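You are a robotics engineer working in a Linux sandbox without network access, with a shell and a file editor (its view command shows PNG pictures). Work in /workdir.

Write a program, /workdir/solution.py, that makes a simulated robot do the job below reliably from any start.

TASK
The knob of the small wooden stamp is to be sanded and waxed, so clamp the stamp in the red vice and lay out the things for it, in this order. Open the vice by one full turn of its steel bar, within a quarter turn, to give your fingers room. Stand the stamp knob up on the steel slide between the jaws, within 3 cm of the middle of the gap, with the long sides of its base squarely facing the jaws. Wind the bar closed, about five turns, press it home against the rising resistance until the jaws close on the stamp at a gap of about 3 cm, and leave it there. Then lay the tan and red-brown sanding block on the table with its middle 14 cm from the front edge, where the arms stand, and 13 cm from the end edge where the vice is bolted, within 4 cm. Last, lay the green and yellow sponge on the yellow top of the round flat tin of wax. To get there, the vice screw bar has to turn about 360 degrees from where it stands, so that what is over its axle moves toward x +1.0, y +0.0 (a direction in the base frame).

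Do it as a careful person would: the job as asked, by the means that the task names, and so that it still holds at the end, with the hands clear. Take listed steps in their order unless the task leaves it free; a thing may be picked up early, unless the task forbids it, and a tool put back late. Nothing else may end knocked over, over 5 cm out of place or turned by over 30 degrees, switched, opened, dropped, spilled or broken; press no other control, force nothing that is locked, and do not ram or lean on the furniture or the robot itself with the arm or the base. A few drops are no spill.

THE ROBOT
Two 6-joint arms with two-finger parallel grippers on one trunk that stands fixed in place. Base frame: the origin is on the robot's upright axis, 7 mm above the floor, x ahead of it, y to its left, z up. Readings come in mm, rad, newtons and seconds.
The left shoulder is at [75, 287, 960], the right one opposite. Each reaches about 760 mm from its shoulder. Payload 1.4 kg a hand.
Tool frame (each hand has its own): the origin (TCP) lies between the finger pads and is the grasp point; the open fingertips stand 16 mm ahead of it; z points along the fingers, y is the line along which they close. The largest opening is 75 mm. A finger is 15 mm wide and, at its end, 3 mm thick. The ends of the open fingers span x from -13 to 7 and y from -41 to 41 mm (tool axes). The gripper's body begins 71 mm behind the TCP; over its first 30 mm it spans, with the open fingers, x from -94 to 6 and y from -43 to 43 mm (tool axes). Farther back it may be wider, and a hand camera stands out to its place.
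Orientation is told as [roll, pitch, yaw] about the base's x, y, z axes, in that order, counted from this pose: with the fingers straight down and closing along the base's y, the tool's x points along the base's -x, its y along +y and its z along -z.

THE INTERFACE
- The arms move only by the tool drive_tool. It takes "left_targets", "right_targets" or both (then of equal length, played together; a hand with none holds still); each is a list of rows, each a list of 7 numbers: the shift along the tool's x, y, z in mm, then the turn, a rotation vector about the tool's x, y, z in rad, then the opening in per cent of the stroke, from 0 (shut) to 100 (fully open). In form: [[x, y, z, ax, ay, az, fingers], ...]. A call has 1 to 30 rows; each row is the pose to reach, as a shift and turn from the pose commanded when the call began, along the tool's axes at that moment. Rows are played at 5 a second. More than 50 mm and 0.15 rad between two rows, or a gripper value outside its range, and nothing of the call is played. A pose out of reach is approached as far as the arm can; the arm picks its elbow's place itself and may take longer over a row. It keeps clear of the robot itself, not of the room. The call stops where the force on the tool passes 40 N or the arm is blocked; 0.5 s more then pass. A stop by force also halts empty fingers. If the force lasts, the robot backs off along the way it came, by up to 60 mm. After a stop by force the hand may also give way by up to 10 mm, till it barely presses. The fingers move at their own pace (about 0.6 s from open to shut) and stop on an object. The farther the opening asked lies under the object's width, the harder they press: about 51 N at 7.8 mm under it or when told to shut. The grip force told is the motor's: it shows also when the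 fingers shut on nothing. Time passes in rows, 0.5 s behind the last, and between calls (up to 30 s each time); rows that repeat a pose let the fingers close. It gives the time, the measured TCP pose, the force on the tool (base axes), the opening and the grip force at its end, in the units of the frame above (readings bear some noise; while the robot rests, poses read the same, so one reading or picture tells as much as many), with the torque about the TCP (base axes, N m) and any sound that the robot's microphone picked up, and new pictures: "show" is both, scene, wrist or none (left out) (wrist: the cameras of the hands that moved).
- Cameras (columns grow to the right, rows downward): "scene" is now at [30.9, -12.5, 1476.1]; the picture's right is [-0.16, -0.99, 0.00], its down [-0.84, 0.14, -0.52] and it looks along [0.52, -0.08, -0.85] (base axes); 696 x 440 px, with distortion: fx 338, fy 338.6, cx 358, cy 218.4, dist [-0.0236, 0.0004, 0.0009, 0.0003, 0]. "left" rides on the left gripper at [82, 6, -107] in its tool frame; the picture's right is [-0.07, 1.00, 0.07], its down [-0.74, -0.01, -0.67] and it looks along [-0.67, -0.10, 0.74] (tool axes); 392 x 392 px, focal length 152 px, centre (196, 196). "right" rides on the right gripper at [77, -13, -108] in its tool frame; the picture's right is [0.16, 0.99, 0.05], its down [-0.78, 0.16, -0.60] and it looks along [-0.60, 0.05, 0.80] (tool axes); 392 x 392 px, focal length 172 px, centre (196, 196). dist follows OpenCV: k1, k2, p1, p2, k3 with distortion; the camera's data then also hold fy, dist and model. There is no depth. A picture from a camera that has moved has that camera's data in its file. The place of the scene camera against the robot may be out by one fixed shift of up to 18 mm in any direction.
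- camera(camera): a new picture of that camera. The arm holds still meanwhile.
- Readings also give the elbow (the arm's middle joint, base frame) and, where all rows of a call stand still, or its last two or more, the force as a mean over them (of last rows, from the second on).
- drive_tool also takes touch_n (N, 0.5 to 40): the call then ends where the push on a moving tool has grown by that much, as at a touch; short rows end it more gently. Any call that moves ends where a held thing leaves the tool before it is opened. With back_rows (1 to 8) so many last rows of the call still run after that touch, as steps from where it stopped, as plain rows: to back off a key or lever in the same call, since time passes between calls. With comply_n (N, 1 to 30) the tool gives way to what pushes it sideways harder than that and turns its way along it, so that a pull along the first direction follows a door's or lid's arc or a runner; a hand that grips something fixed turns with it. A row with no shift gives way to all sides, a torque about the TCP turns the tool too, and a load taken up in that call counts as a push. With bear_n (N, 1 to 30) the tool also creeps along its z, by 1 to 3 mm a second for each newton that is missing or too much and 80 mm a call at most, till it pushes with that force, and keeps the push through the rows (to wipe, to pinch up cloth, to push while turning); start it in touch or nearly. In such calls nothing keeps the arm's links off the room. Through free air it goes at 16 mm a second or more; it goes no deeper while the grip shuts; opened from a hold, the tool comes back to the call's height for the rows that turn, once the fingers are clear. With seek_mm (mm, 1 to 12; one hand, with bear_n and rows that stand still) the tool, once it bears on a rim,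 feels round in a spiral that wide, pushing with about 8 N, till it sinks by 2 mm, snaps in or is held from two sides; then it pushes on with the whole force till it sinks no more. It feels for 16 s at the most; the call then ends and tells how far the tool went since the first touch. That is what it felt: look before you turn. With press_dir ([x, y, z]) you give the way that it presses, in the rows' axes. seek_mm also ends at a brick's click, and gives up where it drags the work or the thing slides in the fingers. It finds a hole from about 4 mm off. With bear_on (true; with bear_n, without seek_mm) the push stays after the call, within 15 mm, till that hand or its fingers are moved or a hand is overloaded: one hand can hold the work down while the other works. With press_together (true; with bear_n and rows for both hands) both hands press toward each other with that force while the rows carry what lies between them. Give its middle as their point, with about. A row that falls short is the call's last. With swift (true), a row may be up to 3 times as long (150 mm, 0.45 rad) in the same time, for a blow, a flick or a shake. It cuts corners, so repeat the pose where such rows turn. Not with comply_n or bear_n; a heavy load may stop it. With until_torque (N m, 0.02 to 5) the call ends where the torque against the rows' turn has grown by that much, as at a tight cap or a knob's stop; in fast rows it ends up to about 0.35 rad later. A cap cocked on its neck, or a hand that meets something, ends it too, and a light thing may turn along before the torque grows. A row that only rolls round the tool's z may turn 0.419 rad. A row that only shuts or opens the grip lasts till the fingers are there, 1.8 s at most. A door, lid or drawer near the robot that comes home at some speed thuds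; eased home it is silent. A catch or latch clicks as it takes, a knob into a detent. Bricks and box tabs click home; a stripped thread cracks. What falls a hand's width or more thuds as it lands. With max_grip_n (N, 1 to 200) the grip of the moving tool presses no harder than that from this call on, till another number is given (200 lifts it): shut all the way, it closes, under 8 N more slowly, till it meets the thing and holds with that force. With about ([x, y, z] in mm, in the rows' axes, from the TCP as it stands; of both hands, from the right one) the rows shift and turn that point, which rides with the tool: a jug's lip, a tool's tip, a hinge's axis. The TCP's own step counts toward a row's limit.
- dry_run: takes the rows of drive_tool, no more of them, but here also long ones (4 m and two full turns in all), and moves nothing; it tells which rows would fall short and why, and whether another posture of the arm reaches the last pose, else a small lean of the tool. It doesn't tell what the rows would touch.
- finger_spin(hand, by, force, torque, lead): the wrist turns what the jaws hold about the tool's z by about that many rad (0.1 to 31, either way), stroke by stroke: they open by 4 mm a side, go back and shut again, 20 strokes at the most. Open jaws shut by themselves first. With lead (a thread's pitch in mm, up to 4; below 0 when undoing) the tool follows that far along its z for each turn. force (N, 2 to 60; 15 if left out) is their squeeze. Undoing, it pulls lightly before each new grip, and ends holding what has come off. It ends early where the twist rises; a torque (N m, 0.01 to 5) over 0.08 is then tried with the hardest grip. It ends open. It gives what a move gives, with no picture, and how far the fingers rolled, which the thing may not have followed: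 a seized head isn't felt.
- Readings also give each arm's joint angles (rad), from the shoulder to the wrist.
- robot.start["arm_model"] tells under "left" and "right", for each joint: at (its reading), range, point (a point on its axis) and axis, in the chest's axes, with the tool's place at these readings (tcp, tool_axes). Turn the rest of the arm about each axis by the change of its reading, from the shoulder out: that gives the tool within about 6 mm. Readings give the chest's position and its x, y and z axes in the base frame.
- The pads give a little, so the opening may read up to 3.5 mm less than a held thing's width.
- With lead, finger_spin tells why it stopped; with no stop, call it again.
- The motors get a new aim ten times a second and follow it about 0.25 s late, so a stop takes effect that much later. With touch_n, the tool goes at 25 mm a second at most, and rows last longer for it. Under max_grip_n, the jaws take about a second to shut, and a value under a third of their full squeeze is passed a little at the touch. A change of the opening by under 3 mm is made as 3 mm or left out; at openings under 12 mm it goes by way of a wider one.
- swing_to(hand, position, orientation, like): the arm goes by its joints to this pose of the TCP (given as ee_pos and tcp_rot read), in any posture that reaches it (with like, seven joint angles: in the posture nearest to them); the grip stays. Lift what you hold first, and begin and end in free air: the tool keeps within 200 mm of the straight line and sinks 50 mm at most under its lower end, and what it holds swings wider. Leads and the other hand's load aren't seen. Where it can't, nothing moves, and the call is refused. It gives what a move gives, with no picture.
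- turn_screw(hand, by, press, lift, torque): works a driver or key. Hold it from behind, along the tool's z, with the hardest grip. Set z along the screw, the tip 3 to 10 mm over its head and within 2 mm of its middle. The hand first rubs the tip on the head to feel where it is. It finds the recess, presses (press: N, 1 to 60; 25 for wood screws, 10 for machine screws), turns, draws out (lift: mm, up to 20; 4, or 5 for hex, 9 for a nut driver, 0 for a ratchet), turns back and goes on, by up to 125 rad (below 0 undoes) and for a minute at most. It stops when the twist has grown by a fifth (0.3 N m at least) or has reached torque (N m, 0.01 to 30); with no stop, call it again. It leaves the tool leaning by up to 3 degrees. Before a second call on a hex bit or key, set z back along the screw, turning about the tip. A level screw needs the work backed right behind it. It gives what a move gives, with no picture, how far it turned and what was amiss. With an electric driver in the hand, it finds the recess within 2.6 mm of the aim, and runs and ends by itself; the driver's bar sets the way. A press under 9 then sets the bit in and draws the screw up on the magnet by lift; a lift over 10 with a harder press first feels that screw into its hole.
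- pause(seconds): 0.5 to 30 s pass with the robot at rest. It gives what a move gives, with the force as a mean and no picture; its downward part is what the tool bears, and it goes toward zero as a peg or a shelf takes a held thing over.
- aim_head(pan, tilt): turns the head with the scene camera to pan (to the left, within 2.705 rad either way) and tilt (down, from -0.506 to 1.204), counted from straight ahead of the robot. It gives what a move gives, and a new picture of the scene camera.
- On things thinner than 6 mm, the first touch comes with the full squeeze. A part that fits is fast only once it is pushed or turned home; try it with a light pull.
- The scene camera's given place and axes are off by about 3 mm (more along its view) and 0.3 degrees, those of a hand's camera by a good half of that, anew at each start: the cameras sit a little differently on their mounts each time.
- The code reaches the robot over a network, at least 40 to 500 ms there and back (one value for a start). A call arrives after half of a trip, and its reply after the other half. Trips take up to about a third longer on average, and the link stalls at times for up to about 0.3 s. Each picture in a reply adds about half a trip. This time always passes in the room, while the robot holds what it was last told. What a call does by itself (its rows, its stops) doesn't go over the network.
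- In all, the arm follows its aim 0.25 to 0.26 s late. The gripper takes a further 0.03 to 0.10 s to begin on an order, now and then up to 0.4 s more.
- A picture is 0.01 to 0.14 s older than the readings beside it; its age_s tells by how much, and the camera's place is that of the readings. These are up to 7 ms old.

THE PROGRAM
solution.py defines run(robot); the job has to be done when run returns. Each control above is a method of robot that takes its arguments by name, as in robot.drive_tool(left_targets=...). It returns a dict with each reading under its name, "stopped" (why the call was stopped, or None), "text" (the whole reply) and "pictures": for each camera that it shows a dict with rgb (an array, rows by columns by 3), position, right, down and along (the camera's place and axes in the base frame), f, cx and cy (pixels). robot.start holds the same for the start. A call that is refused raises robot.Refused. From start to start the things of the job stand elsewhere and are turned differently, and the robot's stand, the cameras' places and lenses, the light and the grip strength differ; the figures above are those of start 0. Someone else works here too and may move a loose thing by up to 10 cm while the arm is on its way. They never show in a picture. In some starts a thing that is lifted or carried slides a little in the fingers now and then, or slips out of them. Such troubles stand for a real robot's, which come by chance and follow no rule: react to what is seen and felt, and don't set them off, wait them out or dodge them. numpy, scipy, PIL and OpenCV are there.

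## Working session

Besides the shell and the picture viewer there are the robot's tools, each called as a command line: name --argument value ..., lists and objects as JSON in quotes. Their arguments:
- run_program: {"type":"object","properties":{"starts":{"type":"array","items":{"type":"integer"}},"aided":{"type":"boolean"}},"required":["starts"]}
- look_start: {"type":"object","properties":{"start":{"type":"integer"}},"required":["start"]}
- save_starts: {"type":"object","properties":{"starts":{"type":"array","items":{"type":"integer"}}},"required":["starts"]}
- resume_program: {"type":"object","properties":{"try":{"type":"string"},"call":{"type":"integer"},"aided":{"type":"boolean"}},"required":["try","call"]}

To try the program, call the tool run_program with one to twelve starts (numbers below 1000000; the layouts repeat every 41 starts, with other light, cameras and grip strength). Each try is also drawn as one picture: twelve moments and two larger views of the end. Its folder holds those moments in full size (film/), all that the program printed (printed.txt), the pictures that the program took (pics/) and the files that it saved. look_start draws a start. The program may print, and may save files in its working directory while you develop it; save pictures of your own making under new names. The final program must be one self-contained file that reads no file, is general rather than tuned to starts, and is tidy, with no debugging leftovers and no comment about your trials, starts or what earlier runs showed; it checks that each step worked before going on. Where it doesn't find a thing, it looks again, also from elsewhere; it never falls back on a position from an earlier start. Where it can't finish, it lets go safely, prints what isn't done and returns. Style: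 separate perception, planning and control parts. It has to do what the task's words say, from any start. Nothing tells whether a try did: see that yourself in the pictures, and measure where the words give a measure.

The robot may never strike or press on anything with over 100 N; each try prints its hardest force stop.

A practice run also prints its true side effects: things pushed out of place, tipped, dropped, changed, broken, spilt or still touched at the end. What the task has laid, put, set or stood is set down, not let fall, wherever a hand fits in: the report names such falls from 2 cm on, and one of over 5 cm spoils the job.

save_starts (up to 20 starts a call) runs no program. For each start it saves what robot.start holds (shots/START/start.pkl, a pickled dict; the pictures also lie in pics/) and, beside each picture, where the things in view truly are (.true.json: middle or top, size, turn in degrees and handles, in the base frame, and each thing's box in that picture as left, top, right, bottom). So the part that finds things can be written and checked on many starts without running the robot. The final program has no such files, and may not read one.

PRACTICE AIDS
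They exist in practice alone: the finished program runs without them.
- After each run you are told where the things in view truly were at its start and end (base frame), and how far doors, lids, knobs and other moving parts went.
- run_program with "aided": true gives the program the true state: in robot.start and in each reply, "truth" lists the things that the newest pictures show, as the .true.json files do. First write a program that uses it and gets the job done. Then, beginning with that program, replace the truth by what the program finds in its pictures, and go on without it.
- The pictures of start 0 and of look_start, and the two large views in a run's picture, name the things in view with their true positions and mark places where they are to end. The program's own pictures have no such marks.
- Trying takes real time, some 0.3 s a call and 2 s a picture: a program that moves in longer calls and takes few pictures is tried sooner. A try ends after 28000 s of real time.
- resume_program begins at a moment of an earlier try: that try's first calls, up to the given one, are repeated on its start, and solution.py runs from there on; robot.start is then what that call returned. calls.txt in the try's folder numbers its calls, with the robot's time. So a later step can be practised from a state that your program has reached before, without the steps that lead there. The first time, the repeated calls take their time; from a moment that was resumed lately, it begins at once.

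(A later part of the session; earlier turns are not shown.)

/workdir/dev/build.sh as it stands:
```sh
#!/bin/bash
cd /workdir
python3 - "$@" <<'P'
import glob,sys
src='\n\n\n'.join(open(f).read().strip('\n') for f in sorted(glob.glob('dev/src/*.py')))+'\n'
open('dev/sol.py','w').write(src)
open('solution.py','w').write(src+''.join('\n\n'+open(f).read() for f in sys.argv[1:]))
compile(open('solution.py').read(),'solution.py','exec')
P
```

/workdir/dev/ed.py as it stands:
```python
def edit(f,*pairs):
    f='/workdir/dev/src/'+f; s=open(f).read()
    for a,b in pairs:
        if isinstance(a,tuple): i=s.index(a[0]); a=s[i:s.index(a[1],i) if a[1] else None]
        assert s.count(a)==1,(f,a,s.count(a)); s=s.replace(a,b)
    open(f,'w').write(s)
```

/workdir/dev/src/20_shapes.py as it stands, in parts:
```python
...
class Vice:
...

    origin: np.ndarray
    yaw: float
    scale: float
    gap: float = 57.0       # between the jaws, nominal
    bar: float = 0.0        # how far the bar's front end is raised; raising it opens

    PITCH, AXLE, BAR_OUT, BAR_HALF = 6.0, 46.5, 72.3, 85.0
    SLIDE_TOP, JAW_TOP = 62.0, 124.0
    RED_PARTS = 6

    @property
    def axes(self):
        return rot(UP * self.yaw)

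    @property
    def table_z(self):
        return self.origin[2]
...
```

```bash
cd /workdir && cat dev/src/30_vision.py dev/src/32_vice.py
```

```text
# ======================================================================================
# Perception: cameras and the fitting of shapes to coloured outlines
# ======================================================================================

class View:
    """A picture, its camera's pose and lens, and the robot's parts that may block it."""

    def __init__(self, picture):
        self.rgb = np.asarray(picture["rgb"]).astype(np.float32)
        self.p = np.array(picture["position"], float)
        u, _, vt = np.linalg.svd(np.array([picture[k] for k in ("right", "down", "along")]).T)
        self.R = u @ vt
        self.f = np.array([picture["f"], picture.get("fy", picture["f"])], float)
        self.centre = np.array([picture["cx"], picture["cy"]], float) - 0.5
        self.dist = np.array(picture.get("dist", np.zeros(5)), float)
        self.size = np.array(self.rgb.shape[1::-1])
        self.smooth = cv2.GaussianBlur(self.rgb, (0, 0), 0.7)
        self.blockers = []
        self.scores = {}
        self.hue = self.chroma = self.light = None

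    def balance(self, neutral):
        """Tell each pixel's hue (degrees), chroma and lightness against a neutral colour."""
        r, g, b = np.moveaxis(np.log((self.smooth + 0.05 * neutral) / (1.05 * neutral)), -1, 0)
        self.hue, self.chroma = np.arctan2(g - b, r - g) / DEG, np.hypot(g - b, r - g)
        self.light = g

    def distort(self, xy):
        if not self.dist.any():
            return xy
        k1, k2, p1, p2, k3 = self.dist
        x, y = xy[..., 0], xy[..., 1]
        r2 = np.minimum(x * x + y * y, 4.0)
        k = 1 + r2 * (k1 + r2 * (k2 + r2 * k3))
        return np.stack([x * k + 2 * p1 * x * y + p2 * (r2 + 2 * x * x),
                         y * k + p1 * (r2 + 2 * y * y) + 2 * p2 * x * y], -1)

    def project(self, points):
        c = (np.asarray(points, float) - self.p) @ self.R
        return self.distort(c[..., :2] / np.maximum(c[..., 2:], 5.0)) * self.f + self.centre

    def rays(self, pixels):
        target = (np.asarray(pixels, float) - self.centre) / self.f
        xy = target.copy()
        for _ in range(5):
            xy += target - self.distort(xy)
        d = np.concatenate([xy, np.ones_like(xy[..., :1])], -1) @ self.R.T
        return d / norm(d, axis=-1, keepdims=True)

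    def at_height(self, pixels, z):
        d = self.rays(pixels)
        return self.p + d * (z - self.p[2]) / np.minimum(d[..., 2:], -1e-3)

    def frames(self, points, border=5):
        px = self.project(points)
        ahead = (points - self.p) @ self.R[:, 2] > 10
        return ahead & (px > border).all(-1) & (px < self.size - 1 - border).all(-1)

    def score(self, colour):
        """How well each pixel matches a colour, from 0 to 1."""
        if colour not in self.scores:
            self.scores[colour] = colour(self).astype(np.float32)
        return self.scores[colour]

    def sees(self, points, blockers=()):
        """Which of a grid of points lie in the picture and behind nothing."""
        cover = silhouette(self, [*self.blockers, *blockers])
        return self.frames(points) & (sample(cover, self.project(points)) == 0)


def ramp(x, low, high):
    return np.clip((x - low) / (high - low), 0, 1)


def sample(image, pixels):
    px = np.asarray(pixels, np.float32)
    return cv2.remap(image, px[..., 0], px[..., 1], cv2.INTER_LINEAR,
                     borderMode=cv2.BORDER_REPLICATE)


def first_hit(origin, rays, parts):
    """For each ray, the index of the convex part that it meets first, or -1."""
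    nearest, which = np.full(len(rays), np.inf), np.full(len(rays), -1)
    for i, part in enumerate(parts):
        planes = np.unique(np.round(ConvexHull(part).equations, 7), axis=0)
        slope, height = rays @ planes[:, :3].T, planes[:, :3] @ origin + planes[:, 3]
        t = -height / np.where(np.abs(slope) < 1e-12, 1e-12, slope)
        enter = np.where(slope < 0, t, 0).max(1)
        leave = np.where(slope >= 0, t, np.inf).min(1)
        hit = (enter < leave) & (enter < nearest)
        nearest[hit], which[hit] = enter[hit], i
    return which


def silhouette(view, parts):
    mask = np.zeros(view.rgb.shape[:2], np.uint8)
    for part in parts:
        if ((part - view.p) @ view.R[:, 2]).max() > 5:
            px = np.clip(view.project(part), -2000, 2000) * 8
            cv2.fillConvexPoly(mask, cv2.convexHull(px.astype(np.int32)), 1, shift=3)
    return mask


def grown(mask, by):
    return cv2.dilate(mask, cv2.getStructuringElement(cv2.MORPH_ELLIPSE, (2 * by + 1,) * 2))


def outline(view, parts, coloured, blockers):
    """Points where the first `coloured` parts border on anything else in a view.

    Returns them as weights on the parts' corners, with their outward picture normals.
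    """
    corners = np.vstack(parts)
    px = view.project(corners)
    weights, normals, start = [], [], 0
    for part in parts:
        own = px[start:start + len(part)].astype(np.float32)
        hull = start + cv2.convexHull(own, returnPoints=False).ravel()
        start += len(part)
        for a, b in zip(hull, np.roll(hull, -1)):
            dx, dy = px[b] - px[a]
            length = math.hypot(dx, dy)
            n = min(int(length / 2.5 + 0.7), 50)
            for t in (np.arange(n) + 0.5) / max(n, 1):
                weights.append(np.zeros(len(corners)))
                weights[-1][[a, b]] = 1 - t, t
                normals.append([dy / length, -dx / length])
    weights, normals = np.reshape(weights, (-1, len(corners))), np.reshape(normals, (-1, 2))
    points = weights @ corners
    probes = view.project(points) + np.array([-1.5, -0.05, 0.05, 1.5])[:, None, None] * normals
    hits = first_hit(view.p, view.rays(probes.reshape(-1, 2)), [*parts, *blockers])
    deep, inner, outer, beyond = ((hits >= 0) & (hits < coloured)).reshape(4, -1)
    keep = (deep == inner) & (outer == beyond) & (inner != outer) & view.frames(points)
    return weights[keep], (normals * np.where(inner, 1, -1)[:, None])[keep]


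def find_edges(view, colour, pixels, normals, reach):
    """Where the colour ends along each normal, and whether it does so clearly."""
    steps = np.arange(-reach - 2, reach + 2.01, 0.5)
    line = sample(view.score(colour), pixels[:, None] + steps[:, None] * normals[:, None])
    total = np.cumsum(np.pad(line, ((0, 0), (1, 0))), 1)
    i = np.arange(4, len(steps) - 4)
    fall = (total[:, i] - total[:, i - 4] - total[:, i + 5] + total[:, i + 1]) / 4
    best = np.argmax(fall * (1 - 0.4 * (steps[i] / reach) ** 2), 1)
    at = steps[i][best]
    for _ in range(2):
        across = (at[:, None] + np.linspace(-2, 2, 21))[..., None] * normals[:, None]
        rgb = sample(view.rgb, pixels[:, None] + across)
        rgb -= rgb[:, -3:].mean(1, keepdims=True)
        step = rgb[:, :3].mean(1, keepdims=True)
        inside = np.clip((rgb * step).sum(2) / ((step * step).sum(2) + 1e-6), 0, 1)
        at = at + np.clip((inside.mean(1) - 0.5) * 4.2, -0.8, 0.8)
    return pixels + at[:, None] * normals, fall[np.arange(len(best)), best] > 0.3


@dataclass
class Fit:
    x: np.ndarray
    covariance: np.ndarray = None
    matched: int = 0        # outline points that lie on an edge of the colour
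    quality: float = 0.0    # their share of the visible outline


def fit_shape(view, shape, coloured, colour, start, spread, reaches, blockers=(), bleed=1e-3):
    """Adjust the parameters of `shape(x)` until its outline follows the colour's edges.

    `spread` tells how far each may be from its start, and `bleed` by how many pixels
    the colour may reach over the outline all round.
    """
    start, spread = np.r_[start, 0.0], np.r_[spread, bleed]
    x = start
    for reach in reaches:
        parts = shape(x[:-1])
        weights, normals = outline(view, parts, coloured, [*view.blockers, *blockers])
        if len(weights) < 8:
            return Fit(x[:-1])
        pixels = view.project(weights @ np.vstack(parts))
        edges, clear = find_edges(view, colour, pixels, normals, reach)

        def misfit(y):
            off = view.project(weights @ np.vstack(shape(y[:-1]))) - edges
            return (off * normals).sum(1)[clear] + y[-1]

        for _ in range(4):
            off = misfit(x)
            J = np.stack([(misfit(x + d) - off) * 1e3 for d in np.diag(spread) * 1e-3], 1)
            trust = 1 / (1 + (off / (reach / 3)) ** 2)
            normal = J.T * trust @ J + np.eye(len(x))
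            x = x - spread * np.linalg.solve(normal, J.T @ (trust * off) + (x - start) / spread)
    matched = int((np.abs(misfit(x)) < 1.0).sum())
    covariance = np.linalg.inv(normal) * np.outer(spread, spread)
    return Fit(x[:-1], covariance[:-1, :-1], matched, matched / len(weights))


def best_shift(view, parts, colour, reach):
    """The picture shift that best lays the parts over the colour, and the overlap's worth."""
    mask = silhouette(view, parts)
    x, y, w, h = cv2.boundingRect(mask)
    if w == 0:
        return np.zeros(2), 0.0
    gain = (view.score(colour) - 0.4) * (1 - silhouette(view, view.blockers))
    window = np.pad(gain, reach)[y:y + h + 2 * reach, x:x + w + 2 * reach]
    worth = cv2.matchTemplate(window, mask[y:y + h, x:x + w].astype(np.float32), cv2.TM_CCORR)
    _, best, _, place = cv2.minMaxLoc(worth)
    return np.array(place, float) - reach, best
# ======================================================================================
# Perception: the vice, and the calibration of cameras and arms against it
# ======================================================================================

def vice_red(view):
    r, g, b = np.moveaxis(view.smooth, -1, 0)
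    return ramp((r - g - np.abs(g - b)) / (r + 12), 0.2, 0.45)


def bench_height(scale):
    """A first guess only: the whole workplace, heights included, has the vice's scale."""
    return 786.0 * scale - 7.0


def find_vice(view):
    """Search a picture of the head camera for the vice; None if it isn't there."""
    red = cv2.morphologyEx((view.score(vice_red) > 0.7).astype(np.uint8), cv2.MORPH_OPEN,
                           np.ones((3, 3), np.uint8))
    _, _, stats, centres = cv2.connectedComponentsWithStats(red)
    areas = stats[1:, cv2.CC_STAT_AREA]
    best, best_quality = None, 0.6
    for blob in [i + 1 for i in np.argsort(-areas)[:4] if areas[i] > 200]:
        guesses = []
        for yaw, scale in itertools.product(np.arange(-90, 91, 10) * DEG, (0.93, 0.98, 1.03, 1.07)):
            vice = Vice(np.zeros(3), yaw, scale)
            body = vice.world([0, 55, 50])
            vice.origin = view.at_height(centres[blob], bench_height(scale) + body[2]) - body
            shift, worth = best_shift(view, vice.parts()[:Vice.RED_PARTS], vice_red, 14)
            vice.origin = view.at_height(view.project(vice.origin) + shift, vice.table_z)
            guesses.append((worth, vice))
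        guess = max(guesses, key=lambda g: g[0])[1]

        def placed(x):
            return Vice(np.array([x[0], x[1], bench_height(x[3])]), *x[2:])

        fit = fit_shape(view, lambda x: placed(x).parts()[:-1], Vice.RED_PARTS, vice_red,
                        [*guess.origin[:2], guess.yaw, guess.scale, guess.gap],
                        [30, 30, 0.3, 0.05, 20], (7, 5, 3, 2))
        if fit.quality > best_quality and fit.matched > 60:
            best, best_quality = placed(fit.x), fit.quality
        if best_quality > 0.8:
            break
    return best


@dataclass
class Sighting:
    """The vice's pose in a camera's own frame, in nominal lengths."""

    place: np.ndarray
    axes: np.ndarray
    covariance: np.ndarray
    gap: float

    PIVOT = np.array([0.0, 0.0, 60.0])


def sight_vice(view, vice, rough):
    """Fit the vice freely to one view; `rough` says that the view's pose may be far off."""
    pivot = vice.world(Sighting.PIVOT)
    start = np.array([0, 0, 0, 0, 0, 0, vice.gap], float)
    if rough:
        shift, _ = best_shift(view, vice.parts()[:Vice.RED_PARTS], vice_red, 40)
        px = view.project(pivot)
        turn = np.cross(view.rays(px), view.rays(px + shift))
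        start[:6] = *(np.cross(turn, pivot - view.p) @ view.R), *(turn @ view.R)

    def shape(x):
        turn, place = rot(view.R @ x[3:6]), pivot + view.R @ x[:3]
        return [place + (part - pivot) @ turn.T for part in replace(vice, gap=x[6]).parts()[:-1]]

    spread = [15] * 3 + [0.08] * 3 if rough else [4] * 3 + [0.02] * 3
    fit = fit_shape(view, shape, Vice.RED_PARTS, vice_red, start, spread + [3.0],
                    (12, 9, 6, 4, 3, 2) if rough else (6, 4, 2), vice.parts()[-1:])
    if fit.quality < 0.55 or fit.matched < 40:
        return None
    place = ((pivot - view.p) @ view.R + fit.x[:3]) / vice.scale
    return Sighting(place, rot(fit.x[3:6]) @ view.R.T @ vice.axes, fit.covariance[:6, :6], fit.x[6])


def sight_drift(view, vice, tcp, covers):
    """How far a hand is from its reckoned place, by the vice; zero if this is unclear or far."""
    *parts, bar = vice.parts()
    distance = norm(view.p - vice.world([0, 0, 100]))

    def shape(x):
        return [tcp - x[:3] + (part - tcp) @ rot(x[3:]).T for part in parts]

    fit = max((fit_shape(view, shape, Vice.RED_PARTS, vice_red, np.zeros(6), [5] * 3 + [0.005] * 3,
                         (*coarse, 12, 9, 6, 4, 3, 2), [*covers, bar])
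               for coarse in ((), (30, 24, 18))), key=lambda fit: fit.matched)
    return fit.x[:3] * (fit.quality > 0.45 and fit.matched > 60) * ramp(-distance, -450, -330)


def bar_contrast(view, vice, points, spokes):
    """How well a bar through each point shows against both its sides, and if it is in sight."""
    side = np.cross(points - view.p, spokes)
    px = view.project(points)
    half = view.project(points + 4.0 * side / norm(side, axis=-1, keepdims=True)) - px
    width = norm(half, axis=-1, keepdims=True) + 1e-6
    rgb = np.log(cv2.GaussianBlur(view.rgb, (0, 0), 0.6) + 15)
    inner, outer = half * np.maximum(1 - 1.2 / width, 0), half * (1 + 1.8 / width)
    sides = [norm(sample(rgb, px + s * inner) - sample(rgb, px + s * outer), axis=-1)
             for s in (-1, 1)]
    behind = vice.local(view.p)[1] > vice.local(vice.hub)[1]
    seen = view.sees(points, vice.parts()[0 if behind else -2:-1])
    return np.minimum(np.minimum(*sides), 0.6) * seen, seen


def find_bar(views, vice):
    """The bar's angle (it repeats every half turn) and how clearly it stands out."""
    angles = np.arange(-90, 90, 2) * DEG
    radii = np.r_[-78:-20:4, 22:80:4] * vice.scale
    spokes = np.array([vice.spoke(a) for a in angles])[:, None]
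    evidence = np.zeros(len(angles))
    for along_screw in np.linspace(-6, 6, 9):
        points = vice.hub + along_screw * vice.axes[:, 1] + radii[:, None] * spokes
        contrast, seen = np.sum([bar_contrast(v, vice, points, spokes) for v in views], (0, 3))
        evidence = np.maximum(evidence, contrast / (seen + 10) * (1 - (along_screw / 16) ** 2))
    best = np.argmax(evidence)
    others = np.abs(wrap(angles - angles[best], math.pi)) > 20 * DEG
    return angles[best], evidence[best] / (evidence[others].max() + 1e-6)


class Calibration:
    """Joint estimate of the vice's pose, the head camera's error and the arms' errors."""

    HEAD_SPREAD = [5.0] * 3 + [0.004] * 3
    ARM_SPREAD = [0.025, 0.035, 0.06, 0.06, 0.05, 0.05] + [2.0, 2.0, 4.0] + [1.5] * 3 + [0.003] * 3
    SHARES = {"scene": slice(5, 11), "left": slice(11, 26), "right": slice(26, 41)}

    def __init__(self, arms):
        self.arms = arms
        self.spread = np.array([40, 40, 40, 0.1, 0.05] + self.HEAD_SPREAD + 2 * self.ARM_SPREAD)
        self.x = np.zeros(len(self.spread))
        self.records = []

    def errors(self, camera):
        return self.x[self.SHARES[camera]]

    def mounting(self, camera, reply):
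        """The camera's pose as it is read: for a hand's camera, in the tool frame."""
        view = View(reply["pictures"][camera])
        if camera == "scene":
            return None, view.p, view.R
        p, R = read_pose(reply, camera)
        return self.arms[camera].angles(reply), (view.p - p) @ R, R.T @ view.R

    def camera_pose(self, camera, q, place, axes):
        error = self.errors(camera)[-6:]
        p, R = (np.zeros(3), np.eye(3)) if camera == "scene" else self.arms[camera].pose(q)
        return p + R @ (place + error[:3]), R @ axes @ rot(error[3:])

    def view(self, camera, reply):
        """The reply's picture, placed where its camera truly is."""
        view = View(reply["pictures"][camera])
        q, place, axes = self.mounting(camera, reply)
        view.p, view.R = self.camera_pose(camera, q, place, axes)
        if camera != "scene":
            view.blockers = hand_parts(*self.arms[camera].pose(q), reply[camera + "_gripper_width"])
            return view
        for side, arm in self.arms.items():
            joints, R = arm.links(arm.angles(reply))
            view.blockers += hand_parts(joints[-1], R, reply[side + "_gripper_width"])
            view.blockers += [rod(a - 40 * unit(b - a), b + 40 * unit(b - a), 42)
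                              for a, b in zip(joints[:3], joints[1:4])]
            view.blockers += [joints[-1] + box((0, 103), (-22, 22), (-130, -90)) @ R.T]
        view.blockers = [DECK] + [part for part in view.blockers if view.frames(part, -150).any()]
        return view

    def add(self, camera, reply, sighting, vice):
        """Take in one more sighting, and move `vice` and the arms' models to suit them all."""
        lever = np.vstack([np.cross(np.eye(3), sighting.place).T, np.eye(3)])
        wobble = lever * (0.001 if camera == "scene" else 0.004)
        covariance = sighting.covariance + np.diag([1, 1, 1, 0, 0, 0]) + wobble @ wobble.T
        whiten = np.linalg.inv(np.linalg.cholesky(covariance))
        self.records.append((camera, self.mounting(camera, reply), sighting, whiten))
        before = np.array([*vice.origin, vice.yaw, vice.scale])

        def misfit(scaled):
            self.x = scaled * self.spread
            pose = before + self.x[:5]
            vice.origin, vice.yaw, vice.scale = pose[:3], pose[3], pose[4]
            for side, arm in self.arms.items():
                arm.offset, arm.shift = self.errors(side)[:6], self.errors(side)[6:9]
            pivot, axes = vice.world(Sighting.PIVOT), vice.axes
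            off = [scaled, [(vice.table_z - bench_height(vice.scale)) / 8.0]]
            for name, mounting, seen, weight in self.records:
                p, R = self.camera_pose(name, *mounting)
                turn = R.T @ axes @ seen.axes.T
                off.append(weight @ np.r_[(pivot - p) @ R / vice.scale - seen.place,
                                          (turn - turn.T)[[2, 0, 1], [1, 2, 0]] / 2])
            return np.concatenate(off)

        self.x[:5] = 0
        misfit(least_squares(misfit, self.x / self.spread, loss="soft_l1", f_scale=2.0,
                             max_nfev=25).x)


def read_pose(reply, side):
    """The tool's pose as the motors tell it."""
    R = Rotation.from_euler("xyz", reply[side + "_tcp_rot"]).as_matrix() @ FINGERS_DOWN
    return np.array(reply[side + "_ee_pos"], float), R
```

```bash
cd /workdir && python3 - <<'E'
import sys; sys.path.insert(0,'dev')
from ed import edit
edit('20_shapes.py',('''    SLIDE_TOP, JAW_TOP = 62.0, 124.0
''','''    SLIDE_TOP = 62.0
'''))
E
dev/build.sh dev/dbg.py
```

```text
(no output)
```

run_program --starts '[246,247,248,249,250,251,252,253,254,255,256,257]'

```text
start 246: the program ran to its end; ended at 708 s after 552 calls; force stops 0; side effects: none; picture: runs/036_start246/film.png
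truly, at the start (base frame, mm): vice screw bar middle [629.0, -172.0, 773.0], turned to 3400.0 degrees (shut 0.0, open 200.0); grade stamp middle [474.0, 54.0, 765.0], turned -44.0 degrees; vice jaw middle [627.0, -101.0, 795.0], slid to 53.5 (shut 0.0, open 76.0); sanding block middle [598.0, 148.0, 743.0], turned 102.0 degrees; right front corner of the table top [397.0, 153.0, 729.0], turned -88.0 degrees; scouring sponge middle [482.0, 204.0, 745.0]; tin of table wax middle [319.0, 289.0, 739.0], turned -86.0 degrees
truly, at the end (base frame, mm): vice screw bar middle [628.0, -144.0, 773.0], turned to 1632.2 degrees (shut 0.0, open 200.0); grade stamp middle [628.0, -61.0, 824.0], turned 2.0 degrees; vice jaw middle [626.0, -73.0, 795.0], slid to 25.7 (shut 0.0, open 76.0); sanding block middle [418.0, 65.0, 743.0], turned 117.0 degrees; right front corner of the table top [397.0, 153.0, 729.0], turned -88.0 degrees; scouring sponge middle [321.0, 286.0, 764.0]; tin of table wax middle [319.0, 289.0, 739.0], turned -86.0 degrees
truly, parts that move: vice screw bar turns from 0 (shut) to 200 (open) degrees: 3400 at the start, 1632.2 to 3752.9 on the way, 1632.2 at the end; vice jaw slides from 0 (shut) to 76 (open) mm: 53.5 at the start, 25.7 to 59 on the way, 25.7 at the end; sander switch turns from -22 (shut) to 22 (open) degrees: -22 at the start, -22 to -22 on the way, -22 at the end; moisture meter power key slides from 0 (shut) to 1 (open) mm: -0 at the start, -0 to -0 on the way, -0 at the end; sanding disc turns from 0 (shut) to 360 (open) degrees: 0 at the start, 0 to 0 on the way, 0 at the end
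The job is done.

start 247: the program ran to its end; ended at 841 s after 620 calls; force stops 0; side effects: none; picture: runs/036_start247/film.png
truly, at the start (base frame, mm): vice screw bar middle [705.0, -201.0, 873.0], turned to 3400.0 degrees (shut 0.0, open 200.0); grade stamp middle [576.0, 89.0, 865.0], turned 49.0 degrees; vice jaw middle [707.0, -122.0, 898.0], slid to 59.5 (shut 0.0, open 84.0); sanding block middle [752.0, 256.0, 840.0], turned 129.0 degrees; right front corner of the table top [467.0, 174.0, 825.0], turned -91.0 degrees; scouring sponge middle [553.0, 232.0, 842.0]; tin of table wax middle [408.0, 323.0, 836.0], turned -5.0 degrees; moisture meter middle [700.0, 388.0, 838.0], turned -16.0 degrees
truly, at the end (base frame, mm): vice screw bar middle [706.0, -170.0, 873.0], turned to 1628.4 degrees (shut 0.0, open 200.0); grade stamp middle [699.0, -76.0, 931.0], turned -2.0 degrees; vice jaw middle [708.0, -91.0, 898.0], slid to 28.5 (shut 0.0, open 84.0); sanding block middle [469.0, 66.0, 840.0], turned 127.0 degrees; right front corner of the table top [467.0, 174.0, 825.0], turned -91.0 degrees; scouring sponge middle [416.0, 327.0, 864.0]; tin of table wax middle [408.0, 323.0, 836.0], turned -5.0 degrees
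truly, parts that move: vice screw bar turns from 0 (shut) to 200 (open) degrees: 3400 at the start, 1628.4 to 3757.5 on the way, 1628.4 at the end; vice jaw slides from 0 (shut) to 84 (open) mm: 59.5 at the start, 28.5 to 65.8 on the way, 28.5 at the end; moisture meter power key slides from 0 (shut) to 2 (open) mm: -0 at the start, -0 to -0 on the way, -0 at the end; sander switch turns from -22 (shut) to 22 (open) degrees: -22 at the start, -22 to -22 on the way, -22 at the end; sanding disc turns from 0 (shut) to 360 (open) degrees: 0 at the start, 0 to 0 on the way, 0 at the end
The job is done.

start 248: the program ran to its end; ended at 782 s after 583 calls; force stops 0; side effects: none; picture: runs/036_start248/film.png
truly, at the start (base frame, mm): vice screw bar middle [636.0, -279.0, 771.0], turned to 3400.0 degrees (shut 0.0, open 200.0); grade stamp middle [514.0, -14.0, 764.0], turned -163.0 degrees; vice jaw middle [639.0, -208.0, 794.0], slid to 53.6 (shut 0.0, open 76.0); sanding block middle [733.0, 88.0, 741.0], turned 160.0 degrees; right front corner of the table top [426.0, 61.0, 728.0], turned -92.0 degrees; scouring sponge middle [544.0, 149.0, 743.0]; tin of table wax middle [398.0, 140.0, 738.0], turned -11.0 degrees
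truly, at the end (base frame, mm): vice screw bar middle [637.0, -251.0, 771.0], turned to 1621.4 degrees (shut 0.0, open 200.0); grade stamp middle [641.0, -167.0, 823.0], turned -177.0 degrees; vice jaw middle [640.0, -180.0, 794.0], slid to 25.5 (shut 0.0, open 76.0); sanding block middle [436.0, -30.0, 741.0], turned 165.0 degrees; right front corner of the table top [426.0, 61.0, 728.0], turned -92.0 degrees; scouring sponge middle [398.0, 137.0, 763.0]; tin of table wax middle [398.0, 140.0, 738.0], turned -11.0 degrees
truly, parts that move: vice screw bar turns from 0 (shut) to 200 (open) degrees: 3400 at the start, 1621.4 to 3752.3 on the way, 1621.4 at the end; vice jaw slides from 0 (shut) to 76 (open) mm: 53.6 at the start, 25.5 to 59.1 on the way, 25.5 at the end; sander switch turns from -22 (shut) to 22 (open) degrees: -22 at the start, -22 to -22 on the way, -22 at the end; sanding disc turns from 0 (shut) to 360 (open) degrees: 0 at the start, 0 to 0 on the way, 0 at the end; moisture meter power key slides from 0 (shut) to 1 (open) mm: -0 at the start, -0 to -0 on the way, -0 at the end
The job is done.

start 249: the program ran to its end; ended at 843 s after 557 calls; force stops 0; side effects: none; picture: runs/036_start249/film.png
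truly, at the start (base frame, mm): vice screw bar middle [597.0, -240.0, 806.0], turned to 3400.0 degrees (shut 0.0, open 200.0); grade stamp middle [469.0, 17.0, 798.0], turned -138.0 degrees; vice jaw middle [596.0, -167.0, 829.0], slid to 55.2 (shut 0.0, open 78.0); sanding block middle [600.0, 123.0, 776.0], turned 112.0 degrees; right front corner of the table top [366.0, 102.0, 761.0], turned -90.0 degrees; scouring sponge middle [444.0, 253.0, 777.0]; tin of table wax middle [367.0, 135.0, 771.0], turned 3.0 degrees; moisture meter middle [662.0, 347.0, 774.0], turned -61.0 degrees; blue-stained slat middle [758.0, 494.0, 803.0], turned 3.0 degrees; sound slat middle [736.0, 529.0, 771.0], turned -3.0 degrees; sound slat middle [607.0, 666.0, 790.0], turned -124.0 degrees; grubby slat middle [739.0, 572.0, 810.0], turned 6.0 degrees
truly, at the end (base frame, mm): vice screw bar middle [597.0, -211.0, 806.0], turned to 1618.8 degrees (shut 0.0, open 200.0); grade stamp middle [600.0, -126.0, 859.0], turned -171.0 degrees; vice jaw middle [596.0, -138.0, 829.0], slid to 26.3 (shut 0.0, open 78.0); sanding block middle [377.0, 7.0, 776.0], turned 110.0 degrees; right front corner of the table top [366.0, 102.0, 761.0], turned -90.0 degrees; scouring sponge middle [371.0, 130.0, 797.0]; tin of table wax middle [367.0, 135.0, 771.0], turned 3.0 degrees
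truly, parts that move: vice screw bar turns from 0 (shut) to 200 (open) degrees: 3400 at the start, 1618.8 to 3753 on the way, 1618.8 at the end; vice jaw slides from 0 (shut) to 78 (open) mm: 55.2 at the start, 26.3 to 61 on the way, 26.3 at the end; sander switch turns from -22 (shut) to 22 (open) degrees: -22 at the start, -22 to -22 on the way, -22 at the end; moisture meter power key slides from 0 (shut) to 1 (open) mm: -0 at the start, -0 to -0 on the way, -0 at the end; sanding disc turns from 0 (shut) to 360 (open) degrees: 0 at the start, 0 to 0 on the way, 0 at the end
The job is done.

start 250: the program ran to its end; ended at 685 s after 499 calls; force stops 0; side effects: none; picture: runs/036_start250/film.png
truly, at the start (base frame, mm): vice screw bar middle [249.0, -577.0, 788.0], turned to 3400.0 degrees (shut 0.0, open 200.0); grade stamp middle [335.0, -263.0, 781.0], turned 44.0 degrees; vice jaw middle [299.0, -527.0, 811.0], slid to 54.0 (shut 0.0, open 76.0); sanding block middle [537.0, -321.0, 760.0], turned 80.0 degrees; right front corner of the table top [330.0, -182.0, 745.0], turned -135.0 degrees; scouring sponge middle [448.0, -166.0, 760.0]; tin of table wax middle [344.0, -86.0, 755.0], turned -141.0 degrees; sander switch middle [647.0, -476.0, 799.0], turned to -22.0 degrees (shut -22.0, open 22.0)
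truly, at the end (base frame, mm): vice screw bar middle [269.0, -557.0, 788.0], turned to 1625.1 degrees (shut 0.0, open 200.0); grade stamp middle [329.0, -498.0, 841.0], turned 138.0 degrees; vice jaw middle [319.0, -507.0, 811.0], slid to 25.8 (shut 0.0, open 76.0); sanding block middle [275.0, -245.0, 760.0], turned 81.0 degrees; right front corner of the table top [330.0, -182.0, 745.0], turned -135.0 degrees; scouring sponge middle [349.0, -87.0, 780.0]; tin of table wax middle [344.0, -86.0, 755.0], turned -141.0 degrees
truly, parts that move: vice screw bar turns from 0 (shut) to 200 (open) degrees: 3400 at the start, 1625.1 to 3756.4 on the way, 1625.1 at the end; vice jaw slides from 0 (shut) to 76 (open) mm: 54 at the start, 25.8 to 59.7 on the way, 25.8 at the end; sander switch turns from -22 (shut) to 22 (open) degrees: -22 at the start, -22 to -22 on the way, -22 at the end; moisture meter power key slides from 0 (shut) to 1 (open) mm: -0 at the start, -0 to -0 on the way, -0 at the end; sanding disc turns from 0 (shut) to 360 (open) degrees: 0 at the start, 0 to 0 on the way, 0 at the end
The job is done.

start 251: the program ran to its end; ended at 987 s after 567 calls; force stops 0; side effects: none; picture: runs/036_start251/film.png
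truly, at the start (base frame, mm): vice screw bar middle [631.0, -76.0, 856.0], turned to 3400.0 degrees (shut 0.0, open 200.0); grade stamp middle [451.0, 192.0, 848.0], turned -75.0 degrees; vice jaw middle [636.0, 2.0, 881.0], slid to 59.1 (shut 0.0, open 83.0); sanding block middle [747.0, 339.0, 825.0], turned -69.0 degrees; right front corner of the table top [409.0, 305.0, 808.0], turned -93.0 degrees; scouring sponge middle [562.0, 400.0, 825.0]; tin of table wax middle [378.0, 375.0, 819.0], turned -143.0 degrees; moisture meter middle [698.0, 511.0, 822.0], turned -62.0 degrees
truly, at the end (base frame, mm): vice screw bar middle [633.0, -45.0, 856.0], turned to 1636.9 degrees (shut 0.0, open 200.0); grade stamp middle [634.0, 46.0, 913.0], turned 180.0 degrees; vice jaw middle [638.0, 32.0, 881.0], slid to 28.4 (shut 0.0, open 83.0); sanding block middle [402.0, 192.0, 825.0], turned -59.0 degrees; right front corner of the table top [409.0, 305.0, 808.0], turned -93.0 degrees; scouring sponge middle [378.0, 370.0, 847.0]; tin of table wax middle [378.0, 375.0, 819.0], turned -143.0 degrees
truly, parts that move: vice screw bar turns from 0 (shut) to 200 (open) degrees: 3400 at the start, 1636.9 to 3751.3 on the way, 1636.9 at the end; vice jaw slides from 0 (shut) to 83 (open) mm: 59.1 at the start, 28.4 to 65.2 on the way, 28.4 at the end; sander switch turns from -22 (shut) to 22 (open) degrees: -22 at the start, -22 to -22 on the way, -22 at the end; moisture meter power key slides from 0 (shut) to 2 (open) mm: -0 at the start, -0 to -0 on the way, -0 at the end; sanding disc turns from 0 (shut) to 360 (open) degrees: 0 at the start, 0 to 0 on the way, 0 at the end
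The job is done.

start 252: the program ran to its end; ended at 890 s after 560 calls; force stops 0; side effects: none; picture: runs/036_start252/film.png
truly, at the start (base frame, mm): vice screw bar middle [605.0, -278.0, 843.0], turned to 3400.0 degrees (shut 0.0, open 200.0); grade stamp middle [511.0, -28.0, 835.0], turned 101.0 degrees; vice jaw middle [609.0, -202.0, 867.0], slid to 57.8 (shut 0.0, open 82.0); sanding block middle [738.0, 113.0, 811.0], turned -108.0 degrees; right front corner of the table top [386.0, 94.0, 796.0], turned -93.0 degrees; scouring sponge middle [475.0, 175.0, 812.0]; tin of table wax middle [313.0, 195.0, 807.0], turned 72.0 degrees; moisture meter power key middle [680.0, 375.0, 822.0], slid to -0.0 (shut 0.0, open 2.0); moisture meter middle [687.0, 344.0, 809.0], turned -78.0 degrees
truly, at the end (base frame, mm): vice screw bar middle [607.0, -248.0, 843.0], turned to 1629.4 degrees (shut 0.0, open 200.0); grade stamp middle [616.0, -158.0, 899.0], turned 177.0 degrees; vice jaw middle [611.0, -172.0, 867.0], slid to 27.7 (shut 0.0, open 82.0); sanding block middle [379.0, -11.0, 812.0], turned -122.0 degrees; right front corner of the table top [386.0, 94.0, 796.0], turned -93.0 degrees; scouring sponge middle [316.0, 192.0, 834.0]; tin of table wax middle [313.0, 195.0, 807.0], turned 72.0 degrees
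truly, parts that move: vice screw bar turns from 0 (shut) to 200 (open) degrees: 3400 at the start, 1629.4 to 3754.5 on the way, 1629.4 at the end; vice jaw slides from 0 (shut) to 82 (open) mm: 57.8 at the start, 27.7 to 63.8 on the way, 27.7 at the end; moisture meter power key slides from 0 (shut) to 2 (open) mm: -0 at the start, -0 to -0 on the way, -0 at the end; sander switch turns from -22 (shut) to 22 (open) degrees: -22 at the start, -22 to -22 on the way, -22 at the end; sanding disc turns from 0 (shut) to 360 (open) degrees: 0 at the start, 0 to 0 on the way, 0 at the end
The job is done.

start 253: the program ran to its end; ended at 919 s after 549 calls; force stops 0; side effects: none; picture: runs/036_start253/film.png
truly, at the start (base frame, mm): vice screw bar middle [658.0, -262.0, 876.0], turned to 3400.0 degrees (shut 0.0, open 200.0); grade stamp middle [531.0, -68.0, 868.0], turned -99.0 degrees; vice jaw middle [660.0, -184.0, 902.0], slid to 59.5 (shut 0.0, open 84.0); sanding block middle [695.0, 141.0, 844.0], turned -72.0 degrees; right front corner of the table top [421.0, 113.0, 828.0], turned -91.0 degrees; scouring sponge middle [541.0, 253.0, 845.0]; tin of table wax middle [394.0, 221.0, 839.0], turned 22.0 degrees; moisture meter middle [638.0, 358.0, 842.0], turned -31.0 degrees
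truly, at the end (base frame, mm): vice screw bar middle [659.0, -231.0, 876.0], turned to 1613.9 degrees (shut 0.0, open 200.0); grade stamp middle [655.0, -138.0, 934.0], turned 7.0 degrees; vice jaw middle [661.0, -152.0, 902.0], slid to 28.2 (shut 0.0, open 84.0); sanding block middle [418.0, 0.0, 844.0], turned -75.0 degrees; right front corner of the table top [421.0, 113.0, 828.0], turned -91.0 degrees; scouring sponge middle [400.0, 218.0, 867.0]; tin of table wax middle [394.0, 221.0, 839.0], turned 22.0 degrees
truly, parts that move: vice screw bar turns from 0 (shut) to 200 (open) degrees: 3400 at the start, 1613.9 to 3750.7 on the way, 1613.9 at the end; vice jaw slides from 0 (shut) to 84 (open) mm: 59.5 at the start, 28.2 to 65.6 on the way, 28.2 at the end; sander switch turns from -22 (shut) to 22 (open) degrees: -22 at the start, -22 to -22 on the way, -22 at the end; moisture meter power key slides from 0 (shut) to 2 (open) mm: -0 at the start, -0 to -0 on the way, -0 at the end; sanding disc turns from 0 (shut) to 360 (open) degrees: 0 at the start, 0 to 0 on the way, 0 at the end
The job is done.

start 254: the program ran to its end; ended at 837 s after 601 calls; force stops 0; side effects: none; picture: runs/036_start254/film.png
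truly, at the start (base frame, mm): vice screw bar middle [649.0, -197.0, 870.0], turned to 3400.0 degrees (shut 0.0, open 200.0); grade stamp middle [469.0, 106.0, 861.0], turned 170.0 degrees; vice jaw middle [652.0, -118.0, 895.0], slid to 59.7 (shut 0.0, open 84.0); sanding block middle [620.0, 144.0, 837.0], turned 94.0 degrees; right front corner of the table top [414.0, 182.0, 821.0], turned -92.0 degrees; scouring sponge middle [528.0, 326.0, 838.0]; tin of table wax middle [358.0, 236.0, 832.0], turned -65.0 degrees; moisture meter middle [644.0, 379.0, 835.0], turned -49.0 degrees
truly, at the end (base frame, mm): vice screw bar middle [651.0, -166.0, 870.0], turned to 1625.5 degrees (shut 0.0, open 200.0); grade stamp middle [646.0, -74.0, 927.0], turned 170.0 degrees; vice jaw middle [653.0, -87.0, 895.0], slid to 28.6 (shut 0.0, open 84.0); sanding block middle [413.0, 70.0, 837.0], turned 110.0 degrees; right front corner of the table top [414.0, 182.0, 821.0], turned -92.0 degrees; scouring sponge middle [369.0, 232.0, 860.0]; tin of table wax middle [358.0, 236.0, 832.0], turned -65.0 degrees
truly, parts that move: vice screw bar turns from 0 (shut) to 200 (open) degrees: 3400 at the start, 1625.5 to 3756 on the way, 1625.5 at the end; vice jaw slides from 0 (shut) to 84 (open) mm: 59.7 at the start, 28.6 to 66 on the way, 28.6 at the end; sander switch turns from -22 (shut) to 22 (open) degrees: -22 at the start, -22 to -22 on the way, -22 at the end; moisture meter power key slides from 0 (shut) to 2 (open) mm: -0 at the start, -0 to -0 on the way, -0 at the end; sanding disc turns from 0 (shut) to 360 (open) degrees: 0 at the start, 0 to 0 on the way, 0 at the end
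#544 TAKE sponge left cost 1.8 False width 74.8 of 69
The job is done.

start 255: the program ran to its end; ended at 844 s after 561 calls; force stops 0; side effects: none; picture: runs/036_start255/film.png
truly, at the start (base frame, mm): vice screw bar middle [653.0, -238.0, 850.0], turned to 3400.0 degrees (shut 0.0, open 200.0); grade stamp middle [557.0, -9.0, 842.0], turned 76.0 degrees; vice jaw middle [661.0, -161.0, 875.0], slid to 58.6 (shut 0.0, open 83.0); sanding block middle [717.0, 127.0, 818.0], turned -146.0 degrees; right front corner of the table top [450.0, 150.0, 802.0], turned -96.0 degrees; scouring sponge middle [545.0, 300.0, 819.0]; tin of table wax middle [378.0, 285.0, 813.0], turned 62.0 degrees; moisture meter middle [693.0, 338.0, 816.0], turned -126.0 degrees; moisture meter power key middle [713.0, 364.0, 828.0], slid to -0.0 (shut 0.0, open 2.0)
truly, at the end (base frame, mm): vice screw bar middle [656.0, -207.0, 850.0], turned to 1624.7 degrees (shut 0.0, open 200.0); grade stamp middle [663.0, -117.0, 906.0], turned -178.0 degrees; vice jaw middle [665.0, -130.0, 875.0], slid to 28.0 (shut 0.0, open 83.0); sanding block middle [442.0, 42.0, 818.0], turned 171.0 degrees; right front corner of the table top [450.0, 150.0, 802.0], turned -96.0 degrees; scouring sponge middle [379.0, 282.0, 841.0]; tin of table wax middle [378.0, 285.0, 813.0], turned 62.0 degrees
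truly, parts that move: vice screw bar turns from 0 (shut) to 200 (open) degrees: 3400 at the start, 1624.7 to 3753.4 on the way, 1624.7 at the end; vice jaw slides from 0 (shut) to 83 (open) mm: 58.6 at the start, 28 to 64.7 on the way, 28 at the end; moisture meter power key slides from 0 (shut) to 2 (open) mm: -0 at the start, -0 to -0 on the way, -0 at the end; sander switch turns from -22 (shut) to 22 (open) degrees: -22 at the start, -22 to -22 on the way, -22 at the end; sanding disc turns from 0 (shut) to 360 (open) degrees: 0 at the start, 0 to 0 on the way, 0 at the end
The job is done.

start 256: the program ran to its end; ended at 810 s after 564 calls; force stops 0; side effects: none; picture: runs/036_start256/film.png
truly, at the start (base frame, mm): vice screw bar middle [629.0, -258.0, 786.0], turned to 3400.0 degrees (shut 0.0, open 200.0); grade stamp middle [515.0, 67.0, 778.0], turned -163.0 degrees; vice jaw middle [632.0, -186.0, 809.0], slid to 54.2 (shut 0.0, open 77.0); sanding block middle [671.0, 87.0, 756.0], turned 78.0 degrees; right front corner of the table top [418.0, 87.0, 742.0], turned -92.0 degrees; scouring sponge middle [500.0, 196.0, 757.0]; tin of table wax middle [383.0, 134.0, 752.0], turned -77.0 degrees
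truly, at the end (base frame, mm): vice screw bar middle [630.0, -230.0, 786.0], turned to 1624.4 degrees (shut 0.0, open 200.0); grade stamp middle [635.0, -144.0, 839.0], turned 176.0 degrees; vice jaw middle [633.0, -158.0, 809.0], slid to 25.9 (shut 0.0, open 77.0); sanding block middle [422.0, 1.0, 756.0], turned 67.0 degrees; right front corner of the table top [418.0, 87.0, 742.0], turned -92.0 degrees; scouring sponge middle [382.0, 135.0, 778.0]; tin of table wax middle [383.0, 134.0, 752.0], turned -77.0 degrees
truly, parts that move: vice screw bar turns from 0 (shut) to 200 (open) degrees: 3400 at the start, 1624.4 to 3753.3 on the way, 1624.4 at the end; vice jaw slides from 0 (shut) to 77 (open) mm: 54.2 at the start, 25.9 to 59.8 on the way, 25.9 at the end; sander switch turns from -22 (shut) to 22 (open) degrees: -22 at the start, -22 to -22 on the way, -22 at the end; sanding disc turns from 0 (shut) to 360 (open) degrees: 0 at the start, 0 to 0 on the way, 0 at the end; moisture meter power key slides from 0 (shut) to 1 (open) mm: -0 at the start, -0 to -0 on the way, -0 at the end
The job is done.

start 257: the program ran to its end; ended at 827 s after 572 calls; force stops 0; side effects: none; picture: runs/036_start257/film.png
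truly, at the start (base frame, mm): vice screw bar middle [630.0, -20.0, 881.0], turned to 3400.0 degrees (shut 0.0, open 200.0); grade stamp middle [447.0, 138.0, 873.0], turned -164.0 degrees; vice jaw middle [635.0, 58.0, 906.0], slid to 59.8 (shut 0.0, open 84.0); sanding block middle [766.0, 389.0, 849.0], turned -129.0 degrees; right front corner of the table top [408.0, 367.0, 832.0], turned -94.0 degrees; scouring sponge middle [516.0, 443.0, 850.0]; moisture meter power key middle [631.0, 605.0, 859.0], slid to -0.0 (shut 0.0, open 2.0); moisture meter middle [656.0, 583.0, 846.0], turned -42.0 degrees
truly, at the end (base frame, mm): vice screw bar middle [632.0, 11.0, 881.0], turned to 1626.6 degrees (shut 0.0, open 200.0); grade stamp middle [638.0, 105.0, 939.0], turned -180.0 degrees; vice jaw middle [637.0, 90.0, 906.0], slid to 28.6 (shut 0.0, open 84.0); sanding block middle [401.0, 255.0, 849.0], turned -160.0 degrees; right front corner of the table top [408.0, 367.0, 832.0], turned -94.0 degrees; scouring sponge middle [331.0, 538.0, 872.0]; tin of table wax middle [330.0, 539.0, 844.0], turned -169.0 degrees
truly, parts that move: vice screw bar turns from 0 (shut) to 200 (open) degrees: 3400 at the start, 1626.6 to 3748.8 on the way, 1626.6 at the end; vice jaw slides from 0 (shut) to 84 (open) mm: 59.8 at the start, 28.6 to 65.9 on the way, 28.6 at the end; moisture meter power key slides from 0 (shut) to 2 (open) mm: -0 at the start, -0 to -0 on the way, -0 at the end; sander switch turns from -22 (shut) to 22 (open) degrees: -22 at the start, -22 to -22 on the way, -22 at the end; sanding disc turns from 0 (shut) to 360 (open) degrees: 0 at the start, 0 to 0 on the way, 0 at the end
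The job is done.
```

```bash
cd /workdir; tail -14 runs/036_start254/dbg.txt; grep -E "^#5(3[0-9]|4[0-5]) " runs/036_start254/trace.txt | cut -c1-190; grep -h "TAKE sponge" runs/036_*/dbg.txt; cat dev/t47.py
```

```text
#544 TAKE sponge left cost 1.8 False width 74.8 of 69
#547 loc sponge [-148  355   32] y75 t90
#548 loc tin [-290  273    0] y33 t0
#551  conf sponge q0.58 m59 w0.74 [-151  354   29] y76 t85
#563 DRAG left True 49 mm -0 [-179  363    0] y75 t0
#566 loc sponge [-183  363    0] y76 t0
#567 loc tin [-290  273    0] y33 t0
#580 TAKE sponge left cost 1.7 True width 60.3 of 69
#582  past q1.00 m39 [-0.  2.  6.] q1.00 m39 [-0.  2.  6.]
#582  held q0.56 m63 [-290  273   61] y49 t2 (array([ 2.9,  0.1, -1.6]), array([-1.5, -1.9, -1.8]))
#598 SET sponge True [-285  272   22] y46 t1 off [ 4.6 -1.4 -2.6]
#601 find tin None
#601 loc sponge [-280  270   24] y47 t0
#601 cpu 145
#530 l nudge<settle<take [-141.1  386.1   58.8] aim [-0.1  1.3  0.6] dq [ 4 -5  7 -7 -3  5] w 73.1 F [ 0.2 -0.1  0.1] sp 50
#531 l trim<settle<take [-144.1  385.7   53.8] aim [1.  1.5 3.2] dq [ 5 -5 -4  0 -6  7] w 73.1 F [-0.  -0.1  1.1] sp 52
#532 l trim<settle<take [-144.3  385.9   54.3] aim [2.2 1.6 4.9] dq [  5  -5 -10   1  -5  10] w 73.1 F [-0.1 -0.1  1.6] sp 52
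#533 l trim<settle<take [-143.3  387.    56.1] aim [2.5 0.6 4.7] dq [ 1 -5 -9  1 -2  5] w 73.1 F [-0.   0.   1.5] sp 51
#534 l nudge<settle<take [-140.2  386.9   43.6] aim [-1.8 -0.  -7.3] dq [ 1 16  1 -1  0  3] w 73.1 F [ 0.1 -0.1 -2.3] sp 55
#535 l nudge<settle<take [-145.7  386.2   26.5] aim [ 0.7 -0.3 -9.6] dq [ -2  21   1 -14   3  -2] w 73.1 F [ 0.5  0.  -3.4] sp 61
#536 l trim<settle<take [-141.1  386.4   21.2] aim [-1.4 -0.7 -6.4] dq [-3 14  2 -2  4 -5] w 73.1 F [ 0.1  0.1 -2.1] sp 62
#537 l trim<settle<take [-143.4  386.1   20.4] aim [-0.9 -0.8 -2.9] dq [-3 11 -8 10  4 -8] w 73.1 F [-0.3  0.  -0.8] sp 62
#538 l trim<settle<take [-144.4  386.2   22.2] aim [ 0.6 -1.1 -1.3] dq [ -3   9 -10   7   1  -4] w 73.1 F [-0.2 -0.1 -0.4] sp 61
#539 l grip<take<move [-143.4  385.4   23.3] aim [-0.4 -0.3 -2.5] dq [-1  6  0  0  1 -4] w 31.3 F [ 0.  -0.  -0.8] sp 60
#540 l grip<holding<take [-143.4  385.4   23.3] aim [-0.4 -0.3 -2.5] dq [-1  6  0  0  1 -4] w 31.3 F [ 0.  -0.  -0.8] sp 60
#541 l grip<take<move [-141.6  385.7   23.8] aim [-2.2 -0.5 -3. ] dq [-1  6  2  5  1 -4] w 74.8 F [-0.1 -0.1 -0.9] sp 59
#542 l nudge<settle<withdraw [-143.4  385.4   37.2] aim [2.6 0.1 8.8] dq [ -1 -16  -7   5   1  -4] w 74.8 F [-0.1  0.2  2.9] sp 55
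#543 l nudge<settle<withdraw [-139.5  385.9   59.5] aim [ 1.  -0.1  6.5] dq [ -1 -13  -3   5   1  -4] w 74.8 F [-0.2  0.1  2.1] sp 48
#544 l nudge<settle<withdraw [-143.7  385.4   71.8] aim [2.9 0.1 9. ] dq [ -1  -9 -21  13   1  -4] w 74.8 F [-0.4  0.1  3. ] sp 45
#545 l travel<park<overview [-554.2  679.   243.7] aim [-0.3 -4.8  0.6] dq [  1 -18  19   0  -5   3] w 74.8 F [ 0.2 -0.2  0.6] sp 68
#531 TAKE sponge left cost 1.6 True width 55.1 of 61
#600 TAKE sponge left cost 1.5 True width 58.3 of 68
#562 TAKE sponge left cost 1.6 True width 51.1 of 62
#539 TAKE sponge left cost 1.5 True width 54.6 of 63
#478 TAKE sponge right cost 1.8 True width 51.9 of 62
#547 TAKE sponge left cost 1.4 True width 57.8 of 68
#539 TAKE sponge left cost 1.5 True width 58.6 of 66
#528 TAKE sponge left cost 1.6 True width 61.2 of 69
#544 TAKE sponge left cost 1.8 False width 74.8 of 69
#580 TAKE sponge left cost 1.7 True width 60.3 of 69
#544 TAKE sponge left cost 1.8 True width 58.5 of 67
#542 TAKE sponge left cost 1.6 True width 55.2 of 62
#553 TAKE sponge left cost 1.3 True width 57.6 of 69
from lg import *
ims=[]
for a in sys.argv[1:]:
  d,K,ns=a.split(':'); g=Log(d); K=getattr(sol,K)
  for n in map(int,ns.split(',')):
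    v=g.at(n); t=g.w.things[K]; s=g.S.confirm(v,t,rise=2,least=0.1)
    ims.append(crop(v,[t,s],str(n),h=100,z=1.4))
mont(ims,4,'pics/m.png',1)
```

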